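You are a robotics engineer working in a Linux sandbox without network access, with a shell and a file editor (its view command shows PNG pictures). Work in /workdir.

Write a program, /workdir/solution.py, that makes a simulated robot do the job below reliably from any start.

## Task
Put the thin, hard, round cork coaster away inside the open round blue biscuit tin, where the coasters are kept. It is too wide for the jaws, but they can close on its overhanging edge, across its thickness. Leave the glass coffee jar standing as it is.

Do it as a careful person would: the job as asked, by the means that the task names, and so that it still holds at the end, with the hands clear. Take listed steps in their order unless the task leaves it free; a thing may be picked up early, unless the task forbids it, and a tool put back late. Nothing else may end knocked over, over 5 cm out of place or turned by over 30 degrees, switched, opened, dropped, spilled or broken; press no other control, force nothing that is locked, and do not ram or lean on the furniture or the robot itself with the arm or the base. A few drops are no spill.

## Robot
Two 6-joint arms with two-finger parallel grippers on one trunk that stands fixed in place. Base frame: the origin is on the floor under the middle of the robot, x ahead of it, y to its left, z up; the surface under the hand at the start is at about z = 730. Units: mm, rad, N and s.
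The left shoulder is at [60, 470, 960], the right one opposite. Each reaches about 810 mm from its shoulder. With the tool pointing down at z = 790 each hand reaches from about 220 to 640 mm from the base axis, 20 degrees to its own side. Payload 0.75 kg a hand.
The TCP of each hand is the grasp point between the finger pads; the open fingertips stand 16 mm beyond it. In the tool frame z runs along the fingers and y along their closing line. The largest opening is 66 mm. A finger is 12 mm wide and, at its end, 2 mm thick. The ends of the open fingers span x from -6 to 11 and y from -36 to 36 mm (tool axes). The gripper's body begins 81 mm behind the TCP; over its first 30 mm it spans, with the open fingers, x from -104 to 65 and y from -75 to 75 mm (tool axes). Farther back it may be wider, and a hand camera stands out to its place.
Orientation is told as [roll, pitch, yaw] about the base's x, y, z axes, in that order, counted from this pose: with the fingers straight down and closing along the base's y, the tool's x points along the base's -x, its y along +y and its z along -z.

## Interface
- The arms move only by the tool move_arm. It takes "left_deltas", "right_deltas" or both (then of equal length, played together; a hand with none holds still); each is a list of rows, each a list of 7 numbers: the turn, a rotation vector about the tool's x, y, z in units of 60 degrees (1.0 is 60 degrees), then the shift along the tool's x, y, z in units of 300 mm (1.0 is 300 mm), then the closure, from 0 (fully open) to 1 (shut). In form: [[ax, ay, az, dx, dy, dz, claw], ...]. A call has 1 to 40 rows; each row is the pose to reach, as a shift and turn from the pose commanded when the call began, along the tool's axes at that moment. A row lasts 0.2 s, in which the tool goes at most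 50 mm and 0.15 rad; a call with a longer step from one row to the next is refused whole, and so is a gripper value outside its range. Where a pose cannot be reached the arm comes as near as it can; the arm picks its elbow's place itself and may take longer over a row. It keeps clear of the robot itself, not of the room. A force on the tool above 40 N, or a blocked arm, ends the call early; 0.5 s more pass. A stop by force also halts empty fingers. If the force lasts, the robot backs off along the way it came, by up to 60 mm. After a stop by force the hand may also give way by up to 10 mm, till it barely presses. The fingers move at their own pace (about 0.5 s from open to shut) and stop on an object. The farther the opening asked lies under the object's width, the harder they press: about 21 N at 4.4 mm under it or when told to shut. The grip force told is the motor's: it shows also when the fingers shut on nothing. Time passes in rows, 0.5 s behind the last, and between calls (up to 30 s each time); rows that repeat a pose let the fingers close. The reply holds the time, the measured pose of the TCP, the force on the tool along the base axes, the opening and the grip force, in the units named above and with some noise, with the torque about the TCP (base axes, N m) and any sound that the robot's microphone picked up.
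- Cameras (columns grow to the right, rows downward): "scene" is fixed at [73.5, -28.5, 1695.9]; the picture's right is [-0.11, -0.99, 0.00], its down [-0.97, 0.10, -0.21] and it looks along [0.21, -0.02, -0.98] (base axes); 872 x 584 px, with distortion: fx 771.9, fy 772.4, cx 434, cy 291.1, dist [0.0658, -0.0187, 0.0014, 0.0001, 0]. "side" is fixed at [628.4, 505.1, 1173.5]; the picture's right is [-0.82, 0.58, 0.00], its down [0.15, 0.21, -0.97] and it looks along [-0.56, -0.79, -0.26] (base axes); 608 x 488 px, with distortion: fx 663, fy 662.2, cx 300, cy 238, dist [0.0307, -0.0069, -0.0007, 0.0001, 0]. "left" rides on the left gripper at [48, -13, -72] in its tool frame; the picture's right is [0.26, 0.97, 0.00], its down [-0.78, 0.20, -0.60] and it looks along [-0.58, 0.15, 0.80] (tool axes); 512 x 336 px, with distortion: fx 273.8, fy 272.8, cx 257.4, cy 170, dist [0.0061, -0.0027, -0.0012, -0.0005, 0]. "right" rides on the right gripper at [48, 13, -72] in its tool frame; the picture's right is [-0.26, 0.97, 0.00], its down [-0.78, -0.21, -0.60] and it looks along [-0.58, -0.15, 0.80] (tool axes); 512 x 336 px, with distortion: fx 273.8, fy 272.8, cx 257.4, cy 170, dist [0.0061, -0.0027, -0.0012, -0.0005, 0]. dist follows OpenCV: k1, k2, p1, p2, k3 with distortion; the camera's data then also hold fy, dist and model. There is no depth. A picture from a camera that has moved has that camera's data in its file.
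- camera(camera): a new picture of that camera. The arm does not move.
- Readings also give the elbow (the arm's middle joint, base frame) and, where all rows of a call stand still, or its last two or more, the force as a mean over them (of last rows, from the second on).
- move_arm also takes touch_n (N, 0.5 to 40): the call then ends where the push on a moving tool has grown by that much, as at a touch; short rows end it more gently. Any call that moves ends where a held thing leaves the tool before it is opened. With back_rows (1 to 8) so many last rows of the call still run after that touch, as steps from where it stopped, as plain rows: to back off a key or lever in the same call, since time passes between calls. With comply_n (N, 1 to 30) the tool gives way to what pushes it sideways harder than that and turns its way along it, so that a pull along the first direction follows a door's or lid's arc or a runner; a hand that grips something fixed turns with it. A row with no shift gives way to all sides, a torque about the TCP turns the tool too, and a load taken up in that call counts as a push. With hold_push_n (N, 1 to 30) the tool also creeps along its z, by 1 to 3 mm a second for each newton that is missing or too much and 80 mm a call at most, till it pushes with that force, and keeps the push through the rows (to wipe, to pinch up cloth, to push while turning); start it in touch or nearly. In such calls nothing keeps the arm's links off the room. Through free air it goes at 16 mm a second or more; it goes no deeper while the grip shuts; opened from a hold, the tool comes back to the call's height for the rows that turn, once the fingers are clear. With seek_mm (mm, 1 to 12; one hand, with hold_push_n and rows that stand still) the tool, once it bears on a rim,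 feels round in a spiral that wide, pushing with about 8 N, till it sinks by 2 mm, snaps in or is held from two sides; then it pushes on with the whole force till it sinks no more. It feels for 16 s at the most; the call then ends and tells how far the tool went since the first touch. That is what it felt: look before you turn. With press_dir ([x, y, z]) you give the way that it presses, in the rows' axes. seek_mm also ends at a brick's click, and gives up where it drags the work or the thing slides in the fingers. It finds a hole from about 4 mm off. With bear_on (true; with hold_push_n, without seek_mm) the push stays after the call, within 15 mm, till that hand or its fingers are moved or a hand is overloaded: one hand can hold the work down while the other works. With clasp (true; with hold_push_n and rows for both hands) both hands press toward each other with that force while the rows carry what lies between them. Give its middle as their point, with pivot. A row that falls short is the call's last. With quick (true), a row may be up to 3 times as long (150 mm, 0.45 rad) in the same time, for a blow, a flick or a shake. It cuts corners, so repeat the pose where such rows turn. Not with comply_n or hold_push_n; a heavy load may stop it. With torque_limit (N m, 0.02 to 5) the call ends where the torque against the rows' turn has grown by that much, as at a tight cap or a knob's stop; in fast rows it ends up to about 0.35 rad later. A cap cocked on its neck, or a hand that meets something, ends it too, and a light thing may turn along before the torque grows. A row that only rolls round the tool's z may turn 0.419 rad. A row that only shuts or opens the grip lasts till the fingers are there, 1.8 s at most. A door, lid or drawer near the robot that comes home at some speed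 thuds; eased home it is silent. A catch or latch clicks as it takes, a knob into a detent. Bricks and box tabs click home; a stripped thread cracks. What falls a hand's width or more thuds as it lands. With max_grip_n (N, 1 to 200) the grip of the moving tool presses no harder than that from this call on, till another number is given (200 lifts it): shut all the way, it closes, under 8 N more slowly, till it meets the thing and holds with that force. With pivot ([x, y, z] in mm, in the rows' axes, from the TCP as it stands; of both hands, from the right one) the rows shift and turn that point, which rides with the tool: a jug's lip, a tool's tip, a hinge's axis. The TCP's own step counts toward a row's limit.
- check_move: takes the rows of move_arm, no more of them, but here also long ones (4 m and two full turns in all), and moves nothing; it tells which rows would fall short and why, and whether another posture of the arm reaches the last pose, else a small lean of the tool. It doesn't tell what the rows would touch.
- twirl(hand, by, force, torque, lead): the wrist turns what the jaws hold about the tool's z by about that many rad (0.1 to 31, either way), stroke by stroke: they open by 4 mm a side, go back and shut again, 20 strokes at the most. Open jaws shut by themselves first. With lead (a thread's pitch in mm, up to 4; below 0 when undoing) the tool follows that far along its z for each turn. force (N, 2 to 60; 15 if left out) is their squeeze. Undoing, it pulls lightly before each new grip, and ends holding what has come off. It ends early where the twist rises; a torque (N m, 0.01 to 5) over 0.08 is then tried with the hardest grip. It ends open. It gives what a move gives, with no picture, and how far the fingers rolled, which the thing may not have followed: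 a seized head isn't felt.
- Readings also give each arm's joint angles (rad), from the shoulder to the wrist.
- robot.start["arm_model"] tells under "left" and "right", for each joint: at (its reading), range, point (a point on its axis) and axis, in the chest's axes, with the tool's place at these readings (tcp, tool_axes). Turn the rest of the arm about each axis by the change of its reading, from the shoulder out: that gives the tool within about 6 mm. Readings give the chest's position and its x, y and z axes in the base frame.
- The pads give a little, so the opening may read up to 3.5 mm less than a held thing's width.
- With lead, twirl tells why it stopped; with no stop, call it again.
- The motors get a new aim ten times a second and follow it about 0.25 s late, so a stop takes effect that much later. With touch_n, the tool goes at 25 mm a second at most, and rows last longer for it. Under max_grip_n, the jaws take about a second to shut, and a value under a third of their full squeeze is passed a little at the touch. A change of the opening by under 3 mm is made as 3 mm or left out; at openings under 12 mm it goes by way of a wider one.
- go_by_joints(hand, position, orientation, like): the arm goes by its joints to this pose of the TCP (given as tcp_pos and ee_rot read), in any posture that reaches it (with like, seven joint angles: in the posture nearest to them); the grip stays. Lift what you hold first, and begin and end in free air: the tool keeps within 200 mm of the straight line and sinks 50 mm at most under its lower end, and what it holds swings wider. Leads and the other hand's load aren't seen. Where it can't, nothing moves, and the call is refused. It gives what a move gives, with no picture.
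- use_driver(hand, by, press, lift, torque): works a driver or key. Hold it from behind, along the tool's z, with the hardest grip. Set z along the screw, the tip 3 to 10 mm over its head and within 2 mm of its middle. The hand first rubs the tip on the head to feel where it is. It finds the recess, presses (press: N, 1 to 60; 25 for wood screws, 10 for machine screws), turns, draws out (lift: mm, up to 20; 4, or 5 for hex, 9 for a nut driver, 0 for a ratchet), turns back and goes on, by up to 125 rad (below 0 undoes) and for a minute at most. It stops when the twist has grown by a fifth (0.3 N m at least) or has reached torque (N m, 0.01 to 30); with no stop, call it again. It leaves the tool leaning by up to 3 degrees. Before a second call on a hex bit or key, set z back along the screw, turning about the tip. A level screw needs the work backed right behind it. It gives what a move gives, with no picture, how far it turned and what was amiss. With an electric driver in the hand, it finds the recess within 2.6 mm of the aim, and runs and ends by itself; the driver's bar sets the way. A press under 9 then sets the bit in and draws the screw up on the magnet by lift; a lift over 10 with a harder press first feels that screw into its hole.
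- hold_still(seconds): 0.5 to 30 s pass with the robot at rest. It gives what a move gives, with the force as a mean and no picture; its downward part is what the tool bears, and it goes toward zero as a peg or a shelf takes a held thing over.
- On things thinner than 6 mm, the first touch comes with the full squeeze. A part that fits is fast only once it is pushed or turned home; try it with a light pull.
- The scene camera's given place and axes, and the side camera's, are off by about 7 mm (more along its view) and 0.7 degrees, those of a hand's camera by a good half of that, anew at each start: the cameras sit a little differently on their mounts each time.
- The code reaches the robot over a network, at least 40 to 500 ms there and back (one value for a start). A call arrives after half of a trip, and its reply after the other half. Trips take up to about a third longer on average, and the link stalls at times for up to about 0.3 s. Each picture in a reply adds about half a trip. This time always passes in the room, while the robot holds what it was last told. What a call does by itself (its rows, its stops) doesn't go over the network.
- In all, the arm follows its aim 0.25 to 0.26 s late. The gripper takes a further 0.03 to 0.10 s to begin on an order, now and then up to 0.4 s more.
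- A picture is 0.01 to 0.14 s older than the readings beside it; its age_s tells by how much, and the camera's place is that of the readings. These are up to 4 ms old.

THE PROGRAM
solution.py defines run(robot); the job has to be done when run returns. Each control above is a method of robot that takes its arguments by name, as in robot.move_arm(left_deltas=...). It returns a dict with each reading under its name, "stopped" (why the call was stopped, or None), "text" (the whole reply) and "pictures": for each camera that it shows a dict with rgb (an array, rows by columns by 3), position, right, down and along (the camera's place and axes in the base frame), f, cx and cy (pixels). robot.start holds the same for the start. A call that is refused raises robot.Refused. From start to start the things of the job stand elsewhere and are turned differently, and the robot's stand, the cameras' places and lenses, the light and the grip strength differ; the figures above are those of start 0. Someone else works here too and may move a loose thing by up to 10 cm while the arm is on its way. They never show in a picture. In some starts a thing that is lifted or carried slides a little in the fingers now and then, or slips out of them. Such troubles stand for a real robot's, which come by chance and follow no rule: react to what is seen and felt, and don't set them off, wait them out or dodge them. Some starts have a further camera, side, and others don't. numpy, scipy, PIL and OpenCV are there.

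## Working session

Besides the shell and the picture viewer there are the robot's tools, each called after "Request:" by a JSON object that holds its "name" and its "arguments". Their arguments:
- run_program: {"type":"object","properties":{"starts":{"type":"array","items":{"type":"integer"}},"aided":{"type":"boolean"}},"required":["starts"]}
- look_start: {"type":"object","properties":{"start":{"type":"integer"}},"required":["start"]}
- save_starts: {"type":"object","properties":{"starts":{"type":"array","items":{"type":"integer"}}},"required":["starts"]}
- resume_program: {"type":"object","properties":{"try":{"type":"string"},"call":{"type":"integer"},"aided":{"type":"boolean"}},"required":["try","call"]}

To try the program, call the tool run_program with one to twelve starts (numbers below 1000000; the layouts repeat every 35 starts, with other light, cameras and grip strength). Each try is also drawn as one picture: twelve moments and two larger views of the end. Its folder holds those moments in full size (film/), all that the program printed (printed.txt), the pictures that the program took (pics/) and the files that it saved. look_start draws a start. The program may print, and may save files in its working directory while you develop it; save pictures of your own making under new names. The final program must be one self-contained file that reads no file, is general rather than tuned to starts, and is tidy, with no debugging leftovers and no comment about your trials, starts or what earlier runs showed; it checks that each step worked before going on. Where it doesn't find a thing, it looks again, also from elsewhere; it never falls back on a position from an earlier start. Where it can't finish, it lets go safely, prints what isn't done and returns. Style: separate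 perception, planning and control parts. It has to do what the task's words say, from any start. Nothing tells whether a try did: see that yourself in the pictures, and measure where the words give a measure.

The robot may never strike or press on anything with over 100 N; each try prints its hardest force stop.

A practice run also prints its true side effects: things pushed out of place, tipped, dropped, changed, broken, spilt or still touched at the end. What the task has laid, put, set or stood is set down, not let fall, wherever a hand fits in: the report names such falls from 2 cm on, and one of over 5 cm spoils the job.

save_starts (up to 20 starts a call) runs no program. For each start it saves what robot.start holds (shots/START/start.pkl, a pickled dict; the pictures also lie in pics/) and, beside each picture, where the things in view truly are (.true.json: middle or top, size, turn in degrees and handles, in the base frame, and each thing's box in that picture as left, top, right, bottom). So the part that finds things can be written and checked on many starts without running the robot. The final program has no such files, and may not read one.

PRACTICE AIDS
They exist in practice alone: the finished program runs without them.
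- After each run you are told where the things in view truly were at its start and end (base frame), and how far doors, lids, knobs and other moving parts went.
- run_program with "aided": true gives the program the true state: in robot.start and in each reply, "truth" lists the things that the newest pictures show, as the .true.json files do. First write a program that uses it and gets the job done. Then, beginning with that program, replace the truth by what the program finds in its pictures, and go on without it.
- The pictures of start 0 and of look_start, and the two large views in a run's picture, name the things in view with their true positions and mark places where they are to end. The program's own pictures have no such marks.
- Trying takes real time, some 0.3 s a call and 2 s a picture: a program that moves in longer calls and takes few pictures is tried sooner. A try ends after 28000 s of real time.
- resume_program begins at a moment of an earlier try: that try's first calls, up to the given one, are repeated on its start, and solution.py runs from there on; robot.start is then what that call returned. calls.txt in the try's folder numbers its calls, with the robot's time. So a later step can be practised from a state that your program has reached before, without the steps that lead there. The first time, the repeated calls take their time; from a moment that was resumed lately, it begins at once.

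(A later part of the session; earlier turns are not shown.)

View /workdir/viz/a.png

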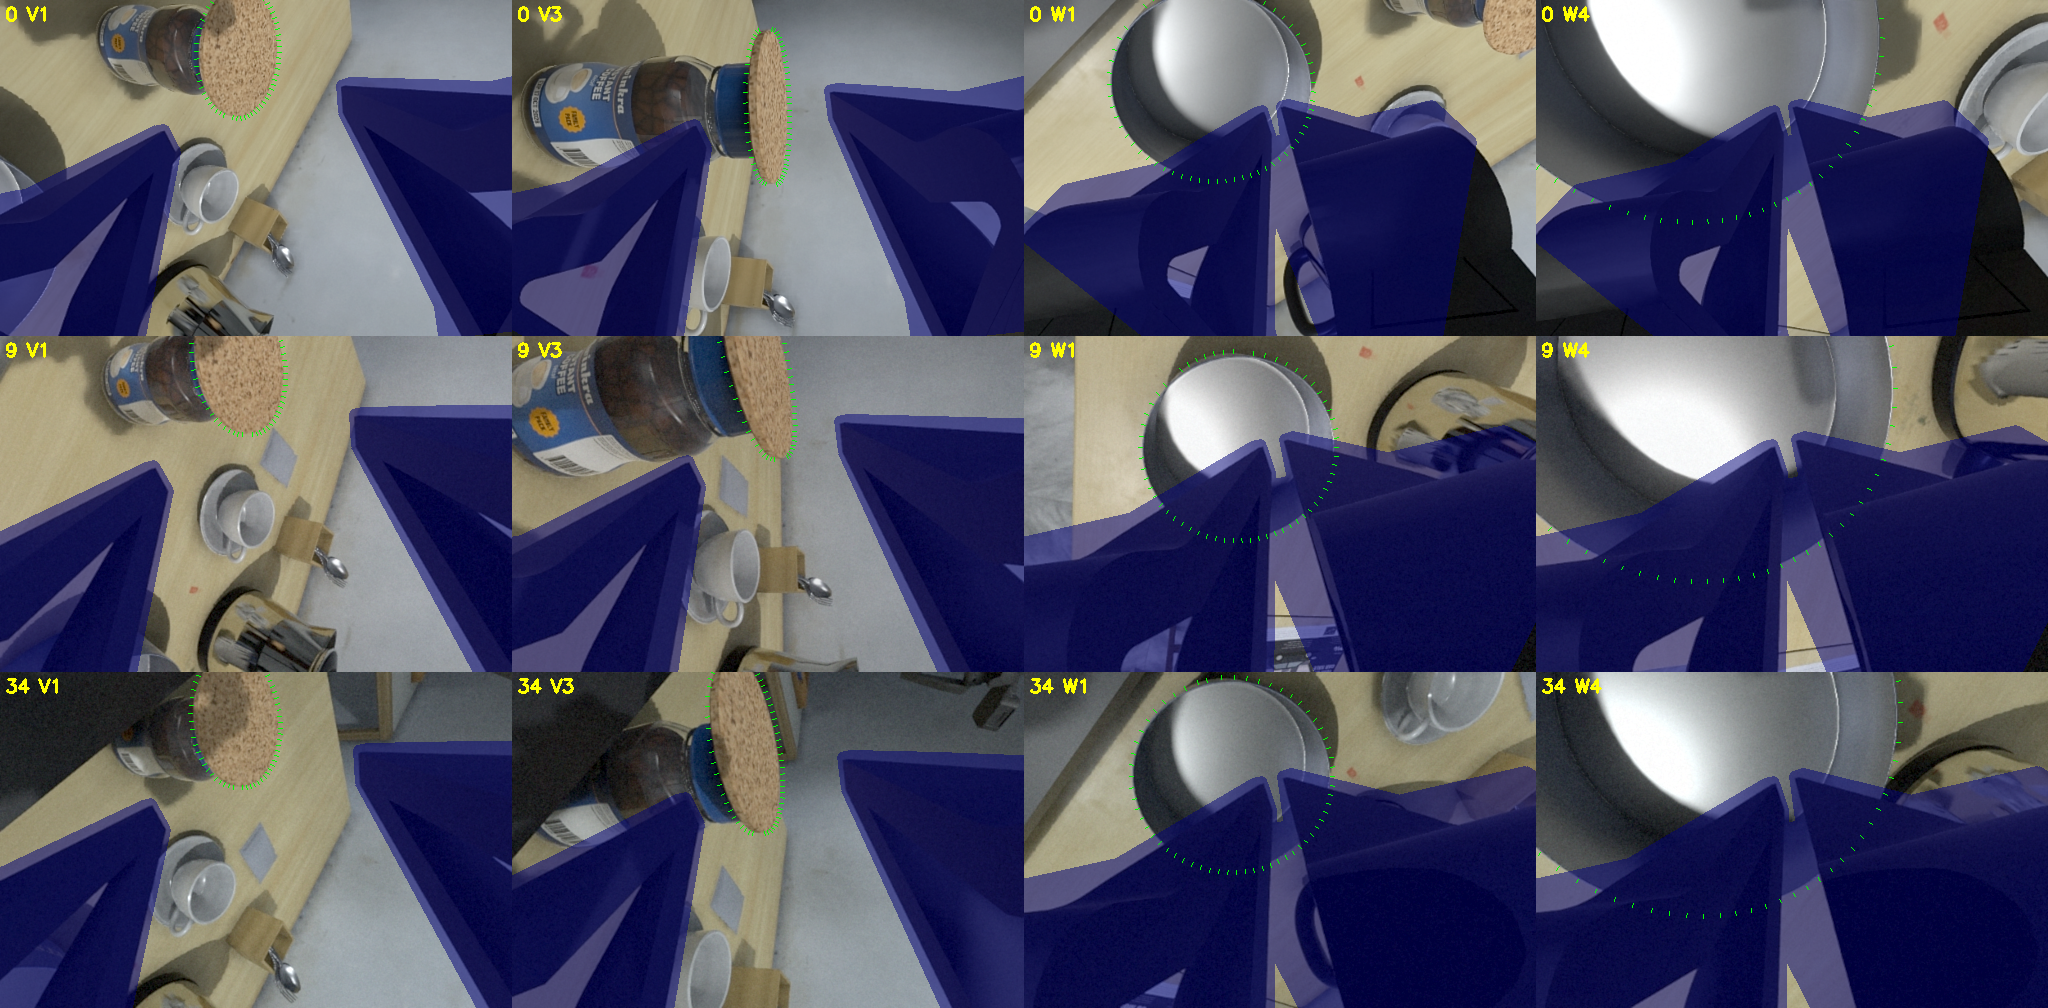

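```bash
cd /workdir && ls && cat src/a_head.py && cat src/b_percep.py
```

```text
dev
mont.py
pics
runs
shots
solution.py
src
start0
summ.py
summ2.py
viz
"""Put the cork coaster, which lies on the coffee jar, away in the biscuit tin.

The right hand pinches the coaster's overhanging edge, carries it to the tin, stands it on the
tin's floor and lets it slide down the lower finger until it lies flat.  The scene camera finds
things roughly.  The hand camera, calibrated on the fingers, measures them relative to the hand.
Lengths are in mm and angles in rad.
"""
from dataclasses import dataclass, replace

import cv2
import numpy as np
from scipy.ndimage import map_coordinates, uniform_filter1d
from scipy.optimize import least_squares
from scipy.spatial.transform import Rotation

UP = np.array([0.0, 0.0, 1.0])


@dataclass(frozen=True)
class Cylinder:
    """A round thing's size, and the colour step by which its outline shows."""
    radius: float
    height: float
    colour: tuple  # weights on log R, G, B: higher on the thing than round it
    step: float


COASTER = Cylinder(50.0, 6.0, (1, -1, 0), 0.12)
LID = Cylinder(33.0, 26.0, (-1, 0, 1), 0.35)
TIN = Cylinder(98.0, 85.0, (0, -1, 1), 0.2)
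TABLE_Z = 730.0
TIN_FLOOR = 4.0

JAW_OPEN = 66.0
TIP_X, TIP_Z = 3.0, 16.0  # the middle of a fingertip in the tool frame


def unit(v):
    return v / np.linalg.norm(v, axis=-1, keepdims=True)


def turn(rotvec):
    return Rotation.from_rotvec(rotvec).as_matrix()


def lattice(*axes):
    return np.stack(np.meshgrid(*axes, indexing="ij"), -1).reshape(-1, len(axes))


def span(half, step):
    return step * np.arange(-round(half / step), round(half / step) + 1)


# ---------------------------------------------------------------------------------- perception

# A finger as (x, distance from its gripping face at the tip, z) in the tool frame.
FINGER_EDGES = np.array([[[13.53, 13.1, -10], [8.04, 2.26, 16]],
                         [[8.04, 0, 16], [-1.68, 0, 16]],
                         [[-1.68, 0, 16], [-10.97, 2.58, -10]]])
FINGER_BODY = np.array([[9, 3, 17], [9, 0, 17], [-2, 0, 17], [15, 14, -10], [19, 21, -28], [19, 4, -28],
                        [-24, 5, -45], [-24, 26, -45]], float)
FINGER_KNUCKLE = np.array([[x, y, z] for x, z in ((19, -28), (27, -40), (27, -50), (-24, -50)) for y in (3, 27)], float)


@dataclass
class View:
    """A picture with its camera's pose; a hand camera turns about its pivot, the TCP."""
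    picture: dict
    position: np.ndarray
    axes: np.ndarray  # rows: right, down, along
    pivot: np.ndarray
    hidden: np.ndarray  # pixels in which something stands in the way

    @classmethod
    def of(cls, picture):
        position = np.array(picture["position"], float)
        axes = np.array([picture["right"], picture["down"], picture["along"]], float)
        return cls(picture, position, axes, position, np.zeros(picture["rgb"].shape[:2], np.uint8))

    def turned(self, rotvec):
        r = turn(rotvec)
        return replace(self, position=self.pivot + r @ (self.position - self.pivot), axes=self.axes @ r.T)

    def project(self, points):
        p = self.picture
        c = (points - self.position) @ self.axes.T
        depth = np.maximum(c[..., 2], 1.0)
        x, y = c[..., 0] / depth, c[..., 1] / depth
        k1, k2, p1, p2, k3 = p.get("dist", (0,) * 5)
        r2 = np.minimum(x * x + y * y, 2.0)
        radial = 1 + r2 * (k1 + r2 * (k2 + r2 * k3))
        u = x * radial + 2 * p1 * x * y + p2 * (r2 + 2 * x * x)
        v = y * radial + 2 * p2 * x * y + p1 * (r2 + 2 * y * y)
        return np.stack([p["f"] * u + p["cx"], p.get("fy", p["f"]) * v + p["cy"]], -1)

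    def shows(self, pixels, border=3):
        rows, columns = self.hidden.shape
        u, v = pixels[..., 0], pixels[..., 1]
        inside = (u >= border) & (u < columns - border) & (v >= border) & (v < rows - border)
        return inside & (self.hidden[np.clip(v, 0, rows - 1).astype(int), np.clip(u, 0, columns - 1).astype(int)] == 0)

    def behind(self, points, margin):
        """The same view with the convex body round these points counted as standing in the way."""
        hull = cv2.convexHull(np.clip(self.project(points), -5000, 5000).round().astype(np.int32))
        hidden = self.hidden.copy()
        cv2.fillConvexPoly(hidden, hull, 1)
        cv2.polylines(hidden, [hull], True, 1, 2 * margin + 1)
        return replace(self, hidden=hidden)

    def channel(self, weights, blur=1.0):
        """A mix of the logarithms of R, G and B; weights that add up to 0 cancel shadows."""
        rgb = cv2.GaussianBlur(self.picture["rgb"].astype(np.float32), (0, 0), blur)
        return np.log(rgb + 10) @ np.array(weights, np.float32)


@dataclass
class Sighting:
    """Where a cylinder is, and how far the hand is turned from its reading if the cylinder is upright."""
    centre: np.ndarray
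    hand_error: np.ndarray
    support: float  # share of the visible outline that lies on an edge
    visible: float  # share of the outline that is in view


def sample(image, pixels, order=1):
    return map_coordinates(image, [pixels[..., 1], pixels[..., 0]], order=order, mode="nearest")


def edge_normals(view, points, tangents):
    pixels = view.project(points)
    along = unit(view.project(points + 0.1 * tangents) - pixels + 1e-12)
    return pixels, np.stack([along[..., 1], -along[..., 0]], -1)


def contrast(view, image, pixels, normals, margin, step):
    """How well outlines part high values inside from low ones outside, from -1 to 1."""
    drop = sample(image, pixels - margin * normals, 0) - sample(image, pixels + margin * normals, 0)
    seen = view.shows(pixels)
    return (np.clip(drop / step, -1, 1) * seen).sum(-1) / np.maximum(seen.sum(-1), 0.6 * seen.shape[-1])


def find_edges(view, image, pixels, normals, reach, step):
    """The best fall of the image along each normal: its pixel, and whether it is a clear one."""
    offsets = span(reach + 3, 0.5)
    across = np.stack([-normals[:, 1], normals[:, 0]], -1)
    lines = pixels[:, None] + offsets[:, None] * normals[:, None]
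    profile = np.mean([sample(image, lines + k * across[:, None]) for k in (-2, 0, 2)], 0)
    smooth = uniform_filter1d(profile, 5, axis=1)
    fall, offsets = smooth[:, :-8] - smooth[:, 8:], offsets[4:-4]
    usable = view.shows(lines[:, :-8], 0) & view.shows(lines[:, 8:], 0)
    rank = np.tanh(fall / (1.5 * step)) * (1 - 0.25 * (offsets / (reach + 1)) ** 2)
    near = np.abs(offsets - offsets[np.where(usable, rank, -2).argmax(1), None]) <= 2
    peak = np.where(near & usable, fall, 0).max(1)
    weight = np.clip(fall - 0.6 * peak[:, None], 0, None) * near * usable + 1e-12
    offset = (weight * offsets).sum(1) / weight.sum(1)
    return pixels + offset[:, None] * normals, (peak > 0.45 * step) & view.shows(pixels)


def rim_directions(count):
    angles = 2 * np.pi * np.arange(count) / count
    return np.stack([np.cos(angles), np.sin(angles), np.zeros(count)], -1)


def cylinder_points(shape, centre):
    ring = centre + shape.radius * rim_directions(48)
    return np.vstack([ring + UP * shape.height / 2, ring - UP * shape.height / 2])


def outline(view, shape, centres, count):
    """Points and tangents of upright cylinders' outlines, relative to their centres."""
    out = rim_directions(count)
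    to_camera = view.position - centres
    side = np.where(to_camera[..., 2:] >= 0, 1.0, -1.0)
    wall_in_view = to_camera @ out.T > shape.radius
    lift = np.where(wall_in_view, -side, side) * shape.height / 2
    sense = np.where(wall_in_view & (np.abs(to_camera[..., 2:]) < shape.height / 2), -side, -side)
    return shape.radius * out + lift[..., None] * UP, sense[..., None] * np.cross(UP, out)


def search(view, shape, centres, margin, count=32):
    """Of the candidate centres, those at which the cylinder's outline fits best, best first."""
    image = view.channel(shape.colour, blur=max(1.0, margin / 2.5))
    centres = centres[view.shows(view.project(centres), border=-60) | ~view.shows(view.project(centres), 0)]
    scores = []
    for part in np.array_split(centres, len(centres) // 4000 + 1):
        points, tangents = outline(view, shape, part, count)
        pixels, normals = edge_normals(view, part[:, None] + points, tangents)
        scores.append(contrast(view, image, pixels, normals, margin, shape.step))
    scores, best = np.concatenate(scores), []
    while len(best) < 3 and scores.max(initial=0) > 0.2:
        best.append(centres[scores.argmax()])
        scores[np.linalg.norm((centres - best[-1])[:, :2], axis=1) < 0.5 * shape.radius] = 0
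    return best


def fit(views, shape, centre, hand_error, centre_slack, error_slack, reaches=(12, 8, 5, 3), count=120):
    """Fit an upright cylinder's outline to the edges in all views; the slacks weigh the first guess."""
    images = [view.channel(shape.colour) for view in views]
    guess = np.r_[centre, hand_error]
    slack = np.r_[np.broadcast_to(centre_slack, 3), np.broadcast_to(error_slack, 3)]
    state = guess
    for reach in reaches:
        marks = []
        for view, image in zip(views, images):
            turned = view.turned(state[3:])
            points, tangents = outline(turned, shape, state[:3], count)
            pixels, normals = edge_normals(turned, state[:3] + points, tangents)
            edges, clear = find_edges(turned, image, pixels, normals, reach, shape.step)
            marks.append((view, points[clear], tangents[clear], edges[clear], turned.shows(pixels).sum()))

        def misses(x):
            parts = []
            for view, points, tangents, edges, _ in marks:
                pixels, normals = edge_normals(view.turned(x[3:]), x[:3] + points, tangents)
                parts.append(((edges - pixels) * normals).sum(1))
            return np.concatenate(parts)

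        scale = reach / 4
        state = least_squares(lambda x: np.r_[soften(misses(x), scale), (x - guess) / slack], state,
                              x_scale=[1, 1, 1, 0.005, 0.005, 0.005], max_nfev=15).x
    view, points, _, _, seen = marks[-1]
    on_edge = np.abs(misses(state)[-len(points):]) < 1.5 if len(points) else []
    return Sighting(state[:3], state[3:], np.sum(on_edge) / max(seen, 1), seen / count)


def soften(misses, scale):
    """Residuals whose squares grow only logarithmically beyond the scale."""
    return np.sign(misses) * scale * np.sqrt(np.log1p((misses / scale) ** 2))


def fingers(points, opening):
    """Points given on one finger, placed on both fingers of the tool."""
    return [(points + [0, opening / 2, 0]) * [1, side, 1] for side in (-1, 1)]


def finger_outline(opening):
    points, tangents = [], []
    for side, edges in zip((-1, 1), fingers(FINGER_EDGES, opening)):
        for (start, end), count in zip(edges, (14, 7, 14)):
            points.append(start + np.linspace(0.12, 0.88, count)[:, None] * (end - start))
            tangents.append(np.tile(-side * unit(end - start), (count, 1)))
    return np.vstack(points), np.vstack(tangents)


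def calibrate_mount(nominal, shots):
    """The hand camera's true pose in the tool frame, from the fingers' outlines in (picture, opening) shots."""
    darkness = (-1 / 3,) * 3
    views = [replace(nominal, picture=picture) for picture, _ in shots]
    outlines = [finger_outline(opening) for _, opening in shots]
    images = [view.channel(darkness, 0.8) for view in views]

    def mounted(view, x):
        return replace(view, position=view.position + x[:3], axes=view.axes @ turn(x[3:]).T)

    shifts = lattice(span(12, 1.2), span(12, 1.2), span(20, 2.0)) @ nominal.axes
    scores = 0
    for view, image, (points, tangents) in zip(views, images, outlines):
        pixels, normals = edge_normals(view, points - shifts[:, None], tangents)
        scores = scores + contrast(view, image, pixels, normals, 3, 0.6)
    state = np.r_[shifts[scores.argmax()], 0, 0, 0]
    slack = np.array([10, 10, 10, 0.005, 0.005, 0.005])
    for reach in (5, 3, 2):
        found = [find_edges(view, image, *edge_normals(mounted(view, state), *lines), reach, 0.5)
                 for view, image, lines in zip(views, images, outlines)]

        def misses(x):
            parts = []
            for view, lines, (edges, clear) in zip(views, outlines, found):
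                pixels, normals = edge_normals(mounted(view, x), *lines)
                parts.append(((edges - pixels) * normals).sum(1)[clear])
            return np.concatenate(parts)

        state = least_squares(lambda x: np.r_[2 * soften(misses(x), reach / 4), x / slack], state, x_scale=slack).x
    support = np.sum(np.abs(misses(state)) < 1) / sum(len(points) for points, _ in outlines)
    return mounted(nominal, state), support
```

```bash
cd /workdir && cat dev/probe2.py && cat dev/ev1.py && cat dev/util.py
```

```text
import numpy as np, pickle
from scipy.spatial.transform import Rotation as Rot
R0=np.diag([-1.,1,-1]); SH=np.array([60.,-470])
def T_(R,p):
    T=np.eye(4); T[:3,:3]=R; T[:3,3]=p; return T
def pose(d,h): return T_(Rot.from_euler('xyz',d[h+'_ee_rot']).as_matrix()@R0,d[h+'_tcp_pos'])
def frame(q):
    p=q[:3]; dip=q[3]; az=np.arctan2(p[1]-SH[1],p[0]-SH[0])
    z=np.array([np.cos(az)*np.cos(dip),np.sin(az)*np.cos(dip),-np.sin(dip)])
    x=np.array([-np.sin(az),np.cos(az),0]); y=np.cross(z,x)
    return T_(np.c_[x,y,z],p)
def rpy(T): return Rot.from_matrix(T[:3,:3]@R0).as_euler('xyz').tolist()
def row(A,B,claw):
    D=np.linalg.inv(A)@B
    return [float(v) for v in [*(Rot.from_matrix(D[:3,:3]).as_rotvec()/(np.pi/3)),*(D[:3,3]/300),claw]]
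LOG=[]
def run(robot):
    s=robot.start
    tr={t['name']:t for t in s['truth']}
    c=np.array(tr['coaster']['centre']); t=np.array(tr['biscuit tin']['centre']); t[2]=0
    LOG.append(dict(tag='start',d=s))
    st={}
    def go(tag,q,claw,pics=('right',),step=30):
        q=np.array(q,float); q0=st['q']; n=int(max(1,np.ceil(np.linalg.norm(q[:3]-q0[:3])/step),np.ceil(abs(q[3]-q0[3])/0.1)))
        rows=[row(frame(q0),frame(q0+(q-q0)*k/n),claw) for k in range(1,n+1)]
        d=robot.move_arm(right_deltas=rows+rows[-1:]); st['q']=q
        e=dict(tag=tag,q=q,d=d,pics={})
        for cam in pics:
            r=robot.camera(camera=cam); e['pics'][cam]=r['pictures'][cam]; e['truth']=r['truth']
        LOG.append(e)
        print(tag,d['stopped'],np.round(np.array(d['right_tcp_pos'])-q[:3],1),np.round(np.degrees(Rot.from_matrix(frame(q)[:3,:3].T@pose(d,'right')[:3,:3]).as_rotvec()),1),d['right_ft_force'],d['right_joint angles'][4:6])
    try:
        L=pose(s,'left'); L2=L.copy(); L2[:3,3]=[300,430,1050]
        robot.move_arm(left_deltas=[row(L,T_(L[:3,:3],L[:3,3]+(L2[:3,3]-L[:3,3])*k/12),0) for k in range(1,13)])
        q=np.array([330,-560,1060,np.pi/2]); A=frame(q)
        robot.go_by_joints(hand='right',position=q[:3].tolist(),orientation=rpy(A)); st['q']=q
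        go('park',q,0,('scene','right'))
        u=np.r_[c[:2]-SH,0]; u/=np.linalg.norm(u); Z=np.array([0,0,1.]); D=np.radians
        go('V1',[*(c-u*130+Z*115),D(35)],0,('right','scene'))
        go('V2',[*(c-u*125+Z*50),D(10)],0.25)
        go('V3',[*(c-u*95+Z*25),D(10)],0.25,step=15)
        go('V3b',[*(c-u*92+Z*25),D(10)],0.25,pics=())
        go('V3c',[*(c-u*92+Z*22),D(10)],0.25,pics=())
        go('V3d',[*(c-u*95+Z*22),D(10)],0.25,pics=())
        go('V3e',[*(c-u*95+Z*25),D(10)],0.25)
        go('up',[*(c-u*130+Z*90),D(10)],0.9,pics=())
        u=np.r_[t[:2]-SH,0]; u/=np.linalg.norm(u); x=np.cross(Z,u)
        go('W1',[*(t+u*0+x*70+Z*1020),D(75)],0.9)
        go('W2',[*(t+u*20+Z*1020),D(75)],0.9)
        go('W3',[*(t+u*20+Z*950),D(75)],0.9)
        go('W4',[*(t+u*20+Z*890),D(75)],0.9)
        go('W5',[*(t+u*20+Z*840),D(75)],0.9)
    finally:
        pickle.dump(LOG,open('log.pkl','wb'))
import sys,time; from util import *
exec(open('../src/a_head.py').read()+open('../src/b_percep.py').read())
from probe2 import pose
def nominal_mount(pic,d):
    T=pose(d,'right'); v=View.of(pic); R=T[:3,:3]
    return replace(v,position=R.T@(v.position-T[:3,3]),axes=v.axes@R,pivot=np.zeros(3))
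def handview(mount,nom,pic,w):
    v=View.of(pic); 
    R=Rotation.from_matrix(v.axes.T@nom.axes).as_matrix(); p=v.position-R@nom.position
    m=replace(mount,picture=pic)
    for part in fingers(FINGER_BODY,w)+fingers(FINGER_KNUCKLE,w): m=m.behind(part,3)
    return replace(m,position=p+R@mount.position,axes=mount.axes@R.T,pivot=p),R,p
def show(v,shape,s,tag):
    im=gam(v.picture['rgb'][:,:,::-1].copy()); im[v.hidden>0]=im[v.hidden>0]//2+np.array([60,0,0],np.uint8)
    t=v.turned(s.hand_error); P,Tn=outline(t,shape,s.centre,60); u,n=edge_normals(t,s.centre+P,Tn)
    for a,b in zip(u,n):
        if np.abs(a).max()<2000: cv2.line(im,tuple(a.round().astype(int)),tuple((a+4*b).round().astype(int)),(0,255,0))
    cv2.putText(im,tag,(5,20),0,0.6,(0,255,255),2); return im
if __name__=='__main__':
  ims=[]
  for s in (0,1,3,6,9,12,14,18,25,34):
    L=pickle.load(open(f'../runs/005_start{s}/log.pkl','rb')); E={e['tag']:e for e in L}
    st=L[0]['d']; nom=nominal_mount(st['pictures']['right'],st)
    t0=time.time(); mount,sup=calibrate_mount(nom,[(st['pictures']['right'],66),(E['park']['pics']['right'],66),(E['V1']['pics']['right'],66)])
    print('==',s,'mount',np.round(mount.position-nom.position,1),round(sup,2),round(time.time()-t0,1))
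    for tags,shape,name in ((('V1','V2','V3','V3e'),COASTER,'coaster'),(('W1','W2','W3','W4'),TIN,'biscuit tin')):
        prev=None; vs=[]
        for tag in tags:
            e=E[tag]; tr=np.array([t for t in e['truth'] if t['name']==name][0]['centre'])
            v,R,p=handview(mount,nom,e['pics']['right'],e['d']['right_width']); vs.append(v)
            if prev is None:
                c=search(v,shape,tr+lattice(span(48,4),span(48,4),span(24,6)),6)[0]; he=np.zeros(3)
            else: c,he=prev.centre,prev.hand_error
            f=fit([v],shape,c,he,30,[.06,.06,.001]); prev=f
            out=f'{tag:4s} dX {np.round(f.centre-tr,1)} E {np.round(np.degrees(f.hand_error),1)} sup {f.support:.2f} vis {f.visible:.2f}'
            if len(vs)>1:
                g=fit(vs[-2:] if shape is COASTER else vs,shape,f.centre,f.hand_error,30,.06,reaches=(8,5,3)); out+=f' | multi dX {np.round(g.centre-tr,1)} E {np.round(np.degrees(g.hand_error),1)} sup {g.support:.2f}'
            print(out)
            if s in(0,9,34) and tag in('V1','V3','W1','W4'): ims.append(show(v,shape,f,f'{s} {tag}'))
  cv2.imwrite('../viz/a.png',grid(ims,4))
import pickle, json, glob, numpy as np, cv2
def load(s):
    d=pickle.load(open(f'/workdir/shots/{s}/start.pkl','rb'))
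    T={}
    for f in glob.glob(f'/workdir/shots/{s}/pics/*.true.json'):
        for th in json.load(open(f))['things']: T[th['name']]=th
    return d,T
def Rc(p): return np.array([p['right'],p['down'],p['along']],float)
def proj(p,X):
    X=np.atleast_2d(np.array(X,float))
    c=(X-np.array(p['position']))@Rc(p).T
    x=c[:,0]/c[:,2]; y=c[:,1]/c[:,2]
    k1,k2,p1,p2,k3=p['dist']; r2=x*x+y*y
    rad=1+k1*r2+k2*r2*r2+k3*r2**3
    xd=x*rad+2*p1*x*y+p2*(r2+2*x*x); yd=y*rad+p1*(r2+2*y*y)+2*p2*x*y
    return np.stack([p['f']*xd+p['cx'],p['fy']*yd+p['cy']],1)
def ray(p,uv):
    K=np.array([[p['f'],0,p['cx']],[0,p['fy'],p['cy']],[0,0,1.]])
    n=cv2.undistortPoints(np.array(uv,float).reshape(-1,1,2),K,np.array(p['dist'],float)).reshape(-1,2)
    d=np.c_[n,np.ones(len(n))]@Rc(p)
    return d/np.linalg.norm(d,axis=1,keepdims=True)
def circ(c,r,n=90):
    a=np.linspace(0,2*np.pi,n)
    return np.array(c,float)+r*np.c_[np.cos(a),np.sin(a),0*a]
def draw(im,uv,col,k=1):
    uv=uv[np.all(np.abs(uv)<3000,1)]
    for u,v in uv: cv2.circle(im,(int(round((u+.5)*k-.5)),int(round((v+.5)*k-.5))),1,col,-1)
def gam(im,g=0.7): return (255*(im/255.)**g).astype(np.uint8)
def grid(ims,n):
    ims=list(ims)
    while len(ims)%n: ims.append(np.zeros_like(ims[0]))
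    return np.vstack([np.hstack(ims[i:i+n]) for i in range(0,len(ims),n)])
```

```bash
cd /workdir/dev && python ev1.py 2>&1 | head -100; cat ../shots/0/pics/*scene.true.json | head -c 2500; nproc
```

```text
== 0 mount [-1.5  0.3 -4. ] 1.0 0.5
V1   dX [ 23.8 -14.2  -3.7] E [-3.9 -7.5  0. ] sup 1.00 vis 0.81
V2   dX [ 32.6 -15.3  -4.5] E [-4. -7.  0.] sup 1.00 vis 1.00 | multi dX [ 39.4 -33.5   0.9] E [-5.  -8.5 -9.9] sup 0.57
V3   dX [ 31.2 -14.1  -2.3] E [-3.5 -7.3  0. ] sup 0.90 vis 1.00 | multi dX [ 26.9 -10.2  -2.2] E [-3.2 -7.5  3.1] sup 0.92
V3e  dX [ 30.8 -14.1  -2.2] E [-3.5 -7.3  0. ] sup 0.90 vis 1.00 | multi dX [ 29.1 -11.7  -2.3] E [-3.4 -7.4  1.8] sup 0.89
W1   dX [-11.5  -4.5   0.5] E [-1.2 -4.3 -0. ] sup 1.00 vis 0.46
W2   dX [0.8 6.5 1.5] E [-1.6 -5.9 -0. ] sup 0.98 vis 0.46 | multi dX [2.3 4.3 1.2] E [-1.1 -5.9 11.2] sup 1.00
W3   dX [-1.9  2.   1.3] E [-2.5 -5.  -0. ] sup 0.97 vis 0.29 | multi dX [ 1.2 -1.3  1.8] E [-2.4 -5.6 10.8] sup 1.00
W4   dX [ 1.3 -0.7  0.4] E [-3.  -5.8 -0. ] sup 1.00 vis 0.13 | multi dX [ 1.  -1.7  1.6] E [-2.5 -5.5 10.8] sup 0.88
== 1 mount [4.  8.4 1.7] 1.0 0.4
V1   dX [  1.2   2.7 -11.9] E [ 5.8  3.3 -0. ] sup 1.00 vis 0.93
V2   dX [  5.6   5.3 -17.9] E [ 4.3  3.8 -0. ] sup 0.88 vis 1.00 | multi dX [ 15.2  -2.8 -11.3] E [ 6.1  3.1 -6.4] sup 0.78
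V3   dX [ -0.3   7.1 -17.9] E [ 3.2  3.1 -0. ] sup 0.91 vis 0.86 | multi dX [-24.4  13.3 -17.1] E [ 4.1  4.4 13.3] sup 0.73
V3e  dX [ -0.2   6.8 -17.7] E [ 3.4  3.  -0. ] sup 0.92 vis 0.88 | multi dX [  2.6   6.7 -18.3] E [ 3.4  3.2 -1.5] sup 0.96
W1   dX [11.7 -0.1 -8. ] E [4.8 1.6 0. ] sup 0.79 vis 0.58
W2   dX [ 3.2 -5.4 -5.8] E [4.6 2.2 0. ] sup 0.85 vis 0.52 | multi dX [ 14.6 -12.6  -5.1] E [ 3.3 -0.8 -5.1] sup 0.73
W3   dX [ 10.1 -10.3  -5. ] E [3.6 0.4 0. ] sup 0.87 vis 0.46 | multi dX [  5.7 -11.8  -4.6] E [ 3.2  0.9 -5.2] sup 0.87
W4   dX [11.3 -8.  -6.3] E [ 4.5 -0.6  0. ] sup 1.00 vis 0.21 | multi dX [ 3.7 -9.4 -5.2] E [ 3.8  1.4 -5.2] sup 1.00
== 3 mount [-1.6  0.5  1.4] 1.0 0.4
V1   dX [ 2.6  0.7 -1.2] E [-0.7 -1.2  0. ] sup 1.00 vis 0.67
V2   dX [ 1.2  5.6 -4.8] E [-1.4 -0.   0. ] sup 0.97 vis 0.74 | multi dX [-32.8  16.2   0.9] E [ 0.4 -0.1 14.4] sup 0.93
V3   dX [-3.1  3.1 -0.3] E [-0.7 -0.8  0. ] sup 0.99 vis 0.69 | multi dX [-2.   2.9 -0.6] E [-0.7 -0.7 -0.5] sup 0.98
V3e  dX [-3.2  3.1 -0.2] E [-0.7 -0.8  0. ] sup 0.96 vis 0.69 | multi dX [-3.5  3.  -0.1] E [-0.7 -0.9  0.1] sup 0.98
W1   dX [-9.2 11.1 -5.4] E [ 3.3  2.6 -0. ] sup 1.00 vis 0.58
W2   dX [-2.8 15.1 -1.3] E [ 3.7  0.7 -0. ] sup 1.00 vis 0.42 | multi dX [-7.5  9.5 -3.6] E [2.8 2.2 0.1] sup 0.75
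W3   dX [ 4.7  6.9 -1.4] E [ 2.2 -1.6  0. ] sup 1.00 vis 0.36 | multi dX [-2.8  0.5 -1.1] E [0.4 0.9 0.3] sup 1.00
W4   dX [39.7 61.9 -1.4] E [ 2.2 -1.6  0. ] sup 0.00 vis 0.17 | multi dX [32.2 55.5 -1.1] E [0.4 0.9 0.3] sup 0.00
== 6 mount [  9.5  -0.1 -13.6] 0.93 0.4
V1   dX [ 20.7 -18.2  -6.3] E [-1.3 -4.3  0. ] sup 1.00 vis 1.00
V2   dX [ 86.5 -32.5 -25.2] E [ 1.7  4.4 -0. ] sup 0.56 vis 1.00 | multi dX [ 70.3  -7.8 -28.1] E [-1.2  4.5 12.4] sup 0.89
V3   dX [ 40.1 -26.2  -5.3] E [-0.1 -1.5 -0. ] sup 0.90 vis 1.00 | multi dX [34.1 -9.7 -8.4] E [-0.3 -0.7  8.7] sup 0.95
V3e  dX [ 38.2 -26.6  -4.1] E [ 0.1 -1.7 -0. ] sup 0.89 vis 1.00 | multi dX [ 38.8 -27.6  -4.1] E [ 0.1 -1.8 -0.6] sup 0.89
W1   dX [-3.   7.9 -6.6] E [-2.1 -3.7 -0. ] sup 0.86 vis 0.60
W2   dX [-0.1  9.7 -3.2] E [-2.9 -2.8  0. ] sup 0.91 vis 0.57 | multi dX [ 2.7  0.8 -3.6] E [-4.3 -3.6  6.2] sup 0.94
W3   dX [-1.9 -0.2 -2.5] E [-4.5 -2.2  0. ] sup 0.94 vis 0.41 | multi dX [ 2.2 -7.3 -2.3] E [-6.3 -3.4  5.8] sup 0.94
W4   dX [-2.7 -3.1 -1.4] E [-4.1 -1.6  0. ] sup 1.00 vis 0.21 | multi dX [  1.4 -11.1  -1.5] E [-7.2 -3.1  6. ] sup 0.85
== 9 mount [-5.3 -1.   5.8] 1.0 0.4
V1   dX [-1.8  5.9 -2.2] E [ 1.4  0.  -0. ] sup 1.00 vis 0.62
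V2   dX [-11.6   9.8  -2.3] E [ 0.6 -0.3 -0. ] sup 0.99 vis 0.62 | multi dX [-11.2  17.7  -0.4] E [3.7 0.9 3.7] sup 0.36
V3   dX [-14.5   8.2  -0.5] E [ 1.1 -0.3 -0. ] sup 1.00 vis 0.58 | multi dX [-11.2   9.2  -1.8] E [ 0.8 -0.1 -0.6] sup 1.00
V3e  dX [-15.2   7.6  -0.1] E [ 1.2 -0.4 -0. ] sup 1.00 vis 0.58 | multi dX [-14.2   7.6  -0.3] E [ 1.2 -0.3 -0.4] sup 1.00
W1   dX [-2.5  4.7 -3.4] E [ 3.1  1.2 -0. ] sup 1.00 vis 0.53
W2   dX [-0.2  1.8 -1.1] E [ 2.3  0.2 -0. ] sup 0.96 vis 0.40 | multi dX [-2.4  3.7 -2. ] E [ 3.1  0.8 -1.2] sup 0.94
W3   dX [-2.3 -2.2 -0.3] E [ 1.3  0.9 -0. ] sup 1.00 vis 0.32 | multi dX [-1.9  4.1 -1.1] E [ 3.1  0.7 -1.1] sup 0.97
W4   dX [-1.9 -0.7 -0. ] E [ 1.   0.8 -0. ] sup 1.00 vis 0.11 | multi dX [-1.1  4.6 -0.9] E [ 3.3  0.5 -1.1] sup 1.00
== 12 mount [-0.9  1.1 -2.5] 0.98 0.3
V1   dX [12.8 -4.8 -5. ] E [ 2.3 -1.8 -0. ] sup 0.99 vis 0.84
V2   dX [ -7.6 -33.6  16.8] E [ 7.2  1.1 -0. ] sup 0.52 vis 0.95 | multi dX [  5.7 -31.   13.5] E [ 5.2 -1.  -3.3] sup 0.55
V3   dX [ 6.7 -8.  -5.1] E [-1.4 -3.6  0. ] sup 0.70 vis 0.82 | multi dX [-8.2  0.5 -8. ] E [-1.8 -2.6 11. ] sup 0.68
V3e  dX [  2.5 -11.    0. ] E [ 1.1 -4.1  0. ] sup 0.74 vis 0.81 | multi dX [-1.5 -7.6 -1. ] E [ 0.9 -4.1  3.7] sup 0.76
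W1   dX [-9.8 -0.6 -4. ] E [ 3.4  1.1 -0. ] sup 0.70 vis 0.56
W2   dX [-14.2   9.3   1.4] E [ 4.4  0.8 -0. ] sup 0.88 vis 0.43 | multi dX [12.7 -4.3  0.4] E [ 1.4 -5.4  1.3] sup 0.89
W3   dX [-8.7  7.9 -0.3] E [ 5.1  0.3 -0. ] sup 1.00 vis 0.28 | multi dX [ 3.7 -6.1  0. ] E [ 0.9 -3.3  1.2] sup 1.00
W4   dX [-6.4  3.4 -0.9] E [ 4.5  0.5 -0. ] sup 1.00 vis 0.15 | multi dX [-8.5  5.9 -1.3] E [5.2 1.  0.1] sup 1.00
== 14 mount [ 1.7 -1.3 -0. ] 1.0 0.4
V1   dX [ 24.4 -10.9  -3.2] E [-2.  -6.9  0. ] sup 1.00 vis 0.82
V2   dX [ 33.5 -13.7  -3. ] E [-2.8 -6.7  0. ] sup 0.99 vis 1.00 | multi dX [ 45.1 -30.    1.9] E [ -3.   -8.3 -10.8] sup 0.44
V3   dX [ 31.6 -13.2  -1.5] E [-2.3 -6.5  0. ] sup 0.98 vis 1.00 | multi dX [ 27.5 -10.4  -1.2] E [-2.  -6.7  2.8] sup 0.97
V3e  dX [ 31.3 -12.9  -1.4] E [-2.1 -6.4  0. ] sup 1.00 vis 1.00 | multi dX [26.4 -8.2 -1.8] E [-2.  -6.5  4. ] sup 1.00
W1   dX [-20.8  -2.   -5.2] E [-0.6 -0.9 -0. ] sup 0.97 vis 0.53
W2   dX [-10.3   9.    0.5] E [-0.9 -2.2  0. ] sup 0.98 vis 0.54 | multi dX [ 0.9 -0.9 -0.2] E [-2.3 -4.5 10.2] sup 0.97
W3   dX [-5.3  2.1  0.7] E [-1.9 -3.  -0. ] sup 0.98 vis 0.36 | multi dX [ 1.2 -6.4  1.1] E [-3.6 -4.4 10. ] sup 0.98
W4   dX [-2.8 -1.8  0.2] E [-2.4 -3.1 -0. ] sup 1.00 vis 0.17 | multi dX [ 2.1 -7.1  1.1] E [-3.8 -4.6 10. ] sup 1.00
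== 18 mount [-4.4  0.6  4.3] 0.96 0.4
V1   dX [-4.2 12.   3.8] E [-0.6  0.2 -0. ] sup 1.00 vis 0.57
V2   dX [ 9.3 42.8 10.6] E [ -1.9 -11.7   0. ] sup 0.47 vis 0.46 | multi dX [53.5 43.4 -4.7] E [ -5.9 -13.8   3.1] sup 0.44
V3   dX [-42.   14.9  11.1] E [-2.1 -2.5 -0. ] sup 0.98 vis 0.41 | multi dX [-64.6   2.6  18.6] E [-0.8 -4.4  1.1] sup 0.98
V3e  dX [-39.6  16.4   9.8] E [-2.1 -2.  -0. ] sup 1.00 vis 0.42 | multi dX [-29.1  21.1   6.5] E [-2.3 -1.1 -1.1] sup 1.00
W1   dX [-1.5  9.3 -2.3] E [2.  3.4 0. ] sup 1.00 vis 0.53
W2   dX [ 4.9 10.3 -0.4] E [2.2 2.1 0. ] sup 1.00 vis 0.39 | multi dX [ 2.3 11.7 -0.5] E [2.5 2.7 0.9] sup 0.98
W3   dX [ 9.  12.  -0.4] E [2.5 0.1 0. ] sup 1.00 vis 0.31 | multi dX [-2.   7.2 -0.1] E [1.4 3.7 0.4] sup 1.00
W4   dX [ 5.7 10.8 -0.6] E [1.9 0.3 0. ] sup 1.00 vis 0.14 | multi dX [-1.3  8.9  0.1] E [1.8 3.5 0.5] sup 0.94
== 25 mount [-4.3  1.3  4.9] 0.99 0.4
V1   dX [-6.1  7.   4.5] E [ 2.   2.4 -0. ] sup 1.00 vis 0.67
V2   dX [-1.7 12.1 -6.6] E [ 1.   5.8 -0. ] sup 1.00 vis 0.74 | multi dX [-6.2  6.5  2.7] E [ 2.2  3.7 -1.1] sup 0.95
V3   dX [-7.5  8.2  1.7] E [ 1.7  3.8 -0. ] sup 1.00 vis 0.66 | multi dX [-9.9  8.4  2.5] E [2.  3.9 0.7] sup 0.99
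V3e  dX [-7.   8.2  1.7] E [1.7 3.8 0. ] sup 1.00 vis 0.66 | multi dX [-7.2  6.   2.9] E [ 1.9  3.6 -1.4] sup 0.96
W1   dX [ 6.1  9.9 -3.4] E [3.6 1.  0. ] sup 1.00 vis 0.56
W2   dX [ 0.2  0.  -0.9] E [ 2.2  0.7 -0. ] sup 0.98 vis 0.42 | multi dX [ 1.6  6.1 -1.4] E [ 3.3  0.2 -6.3] sup 1.00
W3   dX [ 0.4 -0.4 -0.2] E [ 2.3  0.6 -0. ] sup 1.00 vis 0.34 | multi dX [-1.1  2.5 -0.4] E [ 2.4  0.8 -6.6] sup 1.00
W4   dX [-1.  -0.9  0. ] E [ 1.8  1.  -0. ] sup 0.94 vis 0.15 | multi dX [-0.7  2.4 -0.3] E [ 2.4  0.7 -6.6] sup 1.00
== 34 mount [-6.3 -0.4  9.2] 0.94 0.3
V1   dX [ 2.9  3.  -2.6] E [ 1.  -1.2 -0. ] sup 0.97 vis 0.76
V2   dX [ 2.6  3.  -7.9] E [-1.5 -2.2  0. ] sup 0.95 vis 0.88 | multi dX [-18.1   8.9  -4.3] E [ 0.6 -1.5  9.3] sup 0.52
V3   dX [ 2.4  4.5 -6.9] E [-1.2 -1.7  0. ] sup 0.98 vis 0.83 | multi dX [ 1.   3.  -4.9] E [-0.6 -2.3  0.2] sup 0.94
V3e  dX [ 2.8  4.8 -7.3] E [-1.1 -1.4  0. ] sup 0.97 vis 0.83 | multi dX [ 2.6  4.6 -7.1] E [-1.2 -1.6 -0.1] sup 0.98
W1   dX [-6.1  6.7 -3. ] E [ 2.2  1.1 -0. ] sup 1.00 vis 0.56
W2   dX [-1.2 15.  -0.8] E [ 3.4 -0.1 -0. ] sup 1.00 vis 0.38 | multi dX [-4.1  7.4 -2.1] E [2.1 0.9 1.6] sup 0.85
W3   dX [-1.8 11.4 -0.9] E [ 3.3  0.  -0. ] sup 1.00 vis 0.27 | multi dX [-4.8  3.7 -0.4] E [1.1 1.1 1.6] sup 1.00
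W4   dX [-0.1  7.6 -1.7] E [ 3.2  0.1 -0. ] sup 0.93 vis 0.12 | multi dX [-3.9  3.6 -0.4] E [1.1 0.9 1.6] sup 1.00
{"time_s": 0.0, "things": [{"name": "coaster", "centre": [350.0, 68.0, 899.0], "size": [100.0, 100.0, 6.0], "yaw": -90.0, "tilt": 0, "foot_top_z": [896.0, 902.0], "box": [287, 173, 380, 262]}, {"name": "biscuit tin", "centre": [291.0, -194.0, 772.0], "size": [196.0, 196.0, 85.0], "yaw": -85.0, "tilt": 0, "foot_top_z": [730.0, 815.0], "box": [482, 190, 654, 362]}, {"name": "lid", "centre": [350.0, 68.0, 883.0], "size": [66.0, 65.0, 26.0], "yaw": -90.0, "tilt": 0, "foot_top_z": [870.0, 896.0]}, {"name": "coffee jar", "centre": [350.0, 68.0, 811.0], "size": [80.0, 80.0, 163.0], "yaw": -90.0, "tilt": 0, "foot_top_z": [730.0, 893.0], "box": [316, 233, 382, 288]}, {"name": "cup", "centre": [564.0, -29.0, 767.0], "size": [122.0, 92.0, 64.0], "yaw": -86.0, "tilt": 0, "foot_top_z": [735.0, 800.0], "box": [364, 43, 458, 117]}, {"name": "saucer", "centre": [563.0, -12.0, 741.0], "size": [146.0, 146.0, 22.0], "yaw": -90.0, "tilt": 0, "foot_top_z": [730.0, 752.0], "box": [357, 49, 455, 145]}, {"name": "kettle switch", "centre": [676.0, -308.0, 929.0], "handles": [[675.0, -318.0, 933.0]], "moves": "turns", "axis": [0.99, -0.15, 0.0], "pivot": [679.0, -291.0, 927.0], "now": -0.0, "shut_open": [0.0, 14.0]}, {"name": "kettle lid", "centre": [690.0, -217.0, 924.0], "handles": [[690.0, -218.0, 935.0]], "moves": "turns", "axis": [0.99, -0.15, 0.0], "pivot": [682.0, -270.0, 925.0], "now": -0.0, "shut_open": [0.0, 82.0]}, {"name": "silver sachet", "centre": [537.0, 248.0, 733.0], "corners": [[595.0, 207.0, 732.0], [596.0, 287.0, 732.0], [479.0, 289.0, 733.0], [478.0, 209.0, 732.0]], "top_z": 737.0, "box": [176, 93, 212, 128]}, {"name": "electric kettle", "centre": [685.0, -252.0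, 831.0], "size": [247.0, 174.0, 203.0], "yaw": -99.0, "tilt": 0, "foot_top_z": [730.0, 933.0], "handles": [[669.0, -359.0, 845.0]], "box": [478, -4, 622, 62]}]}2
```

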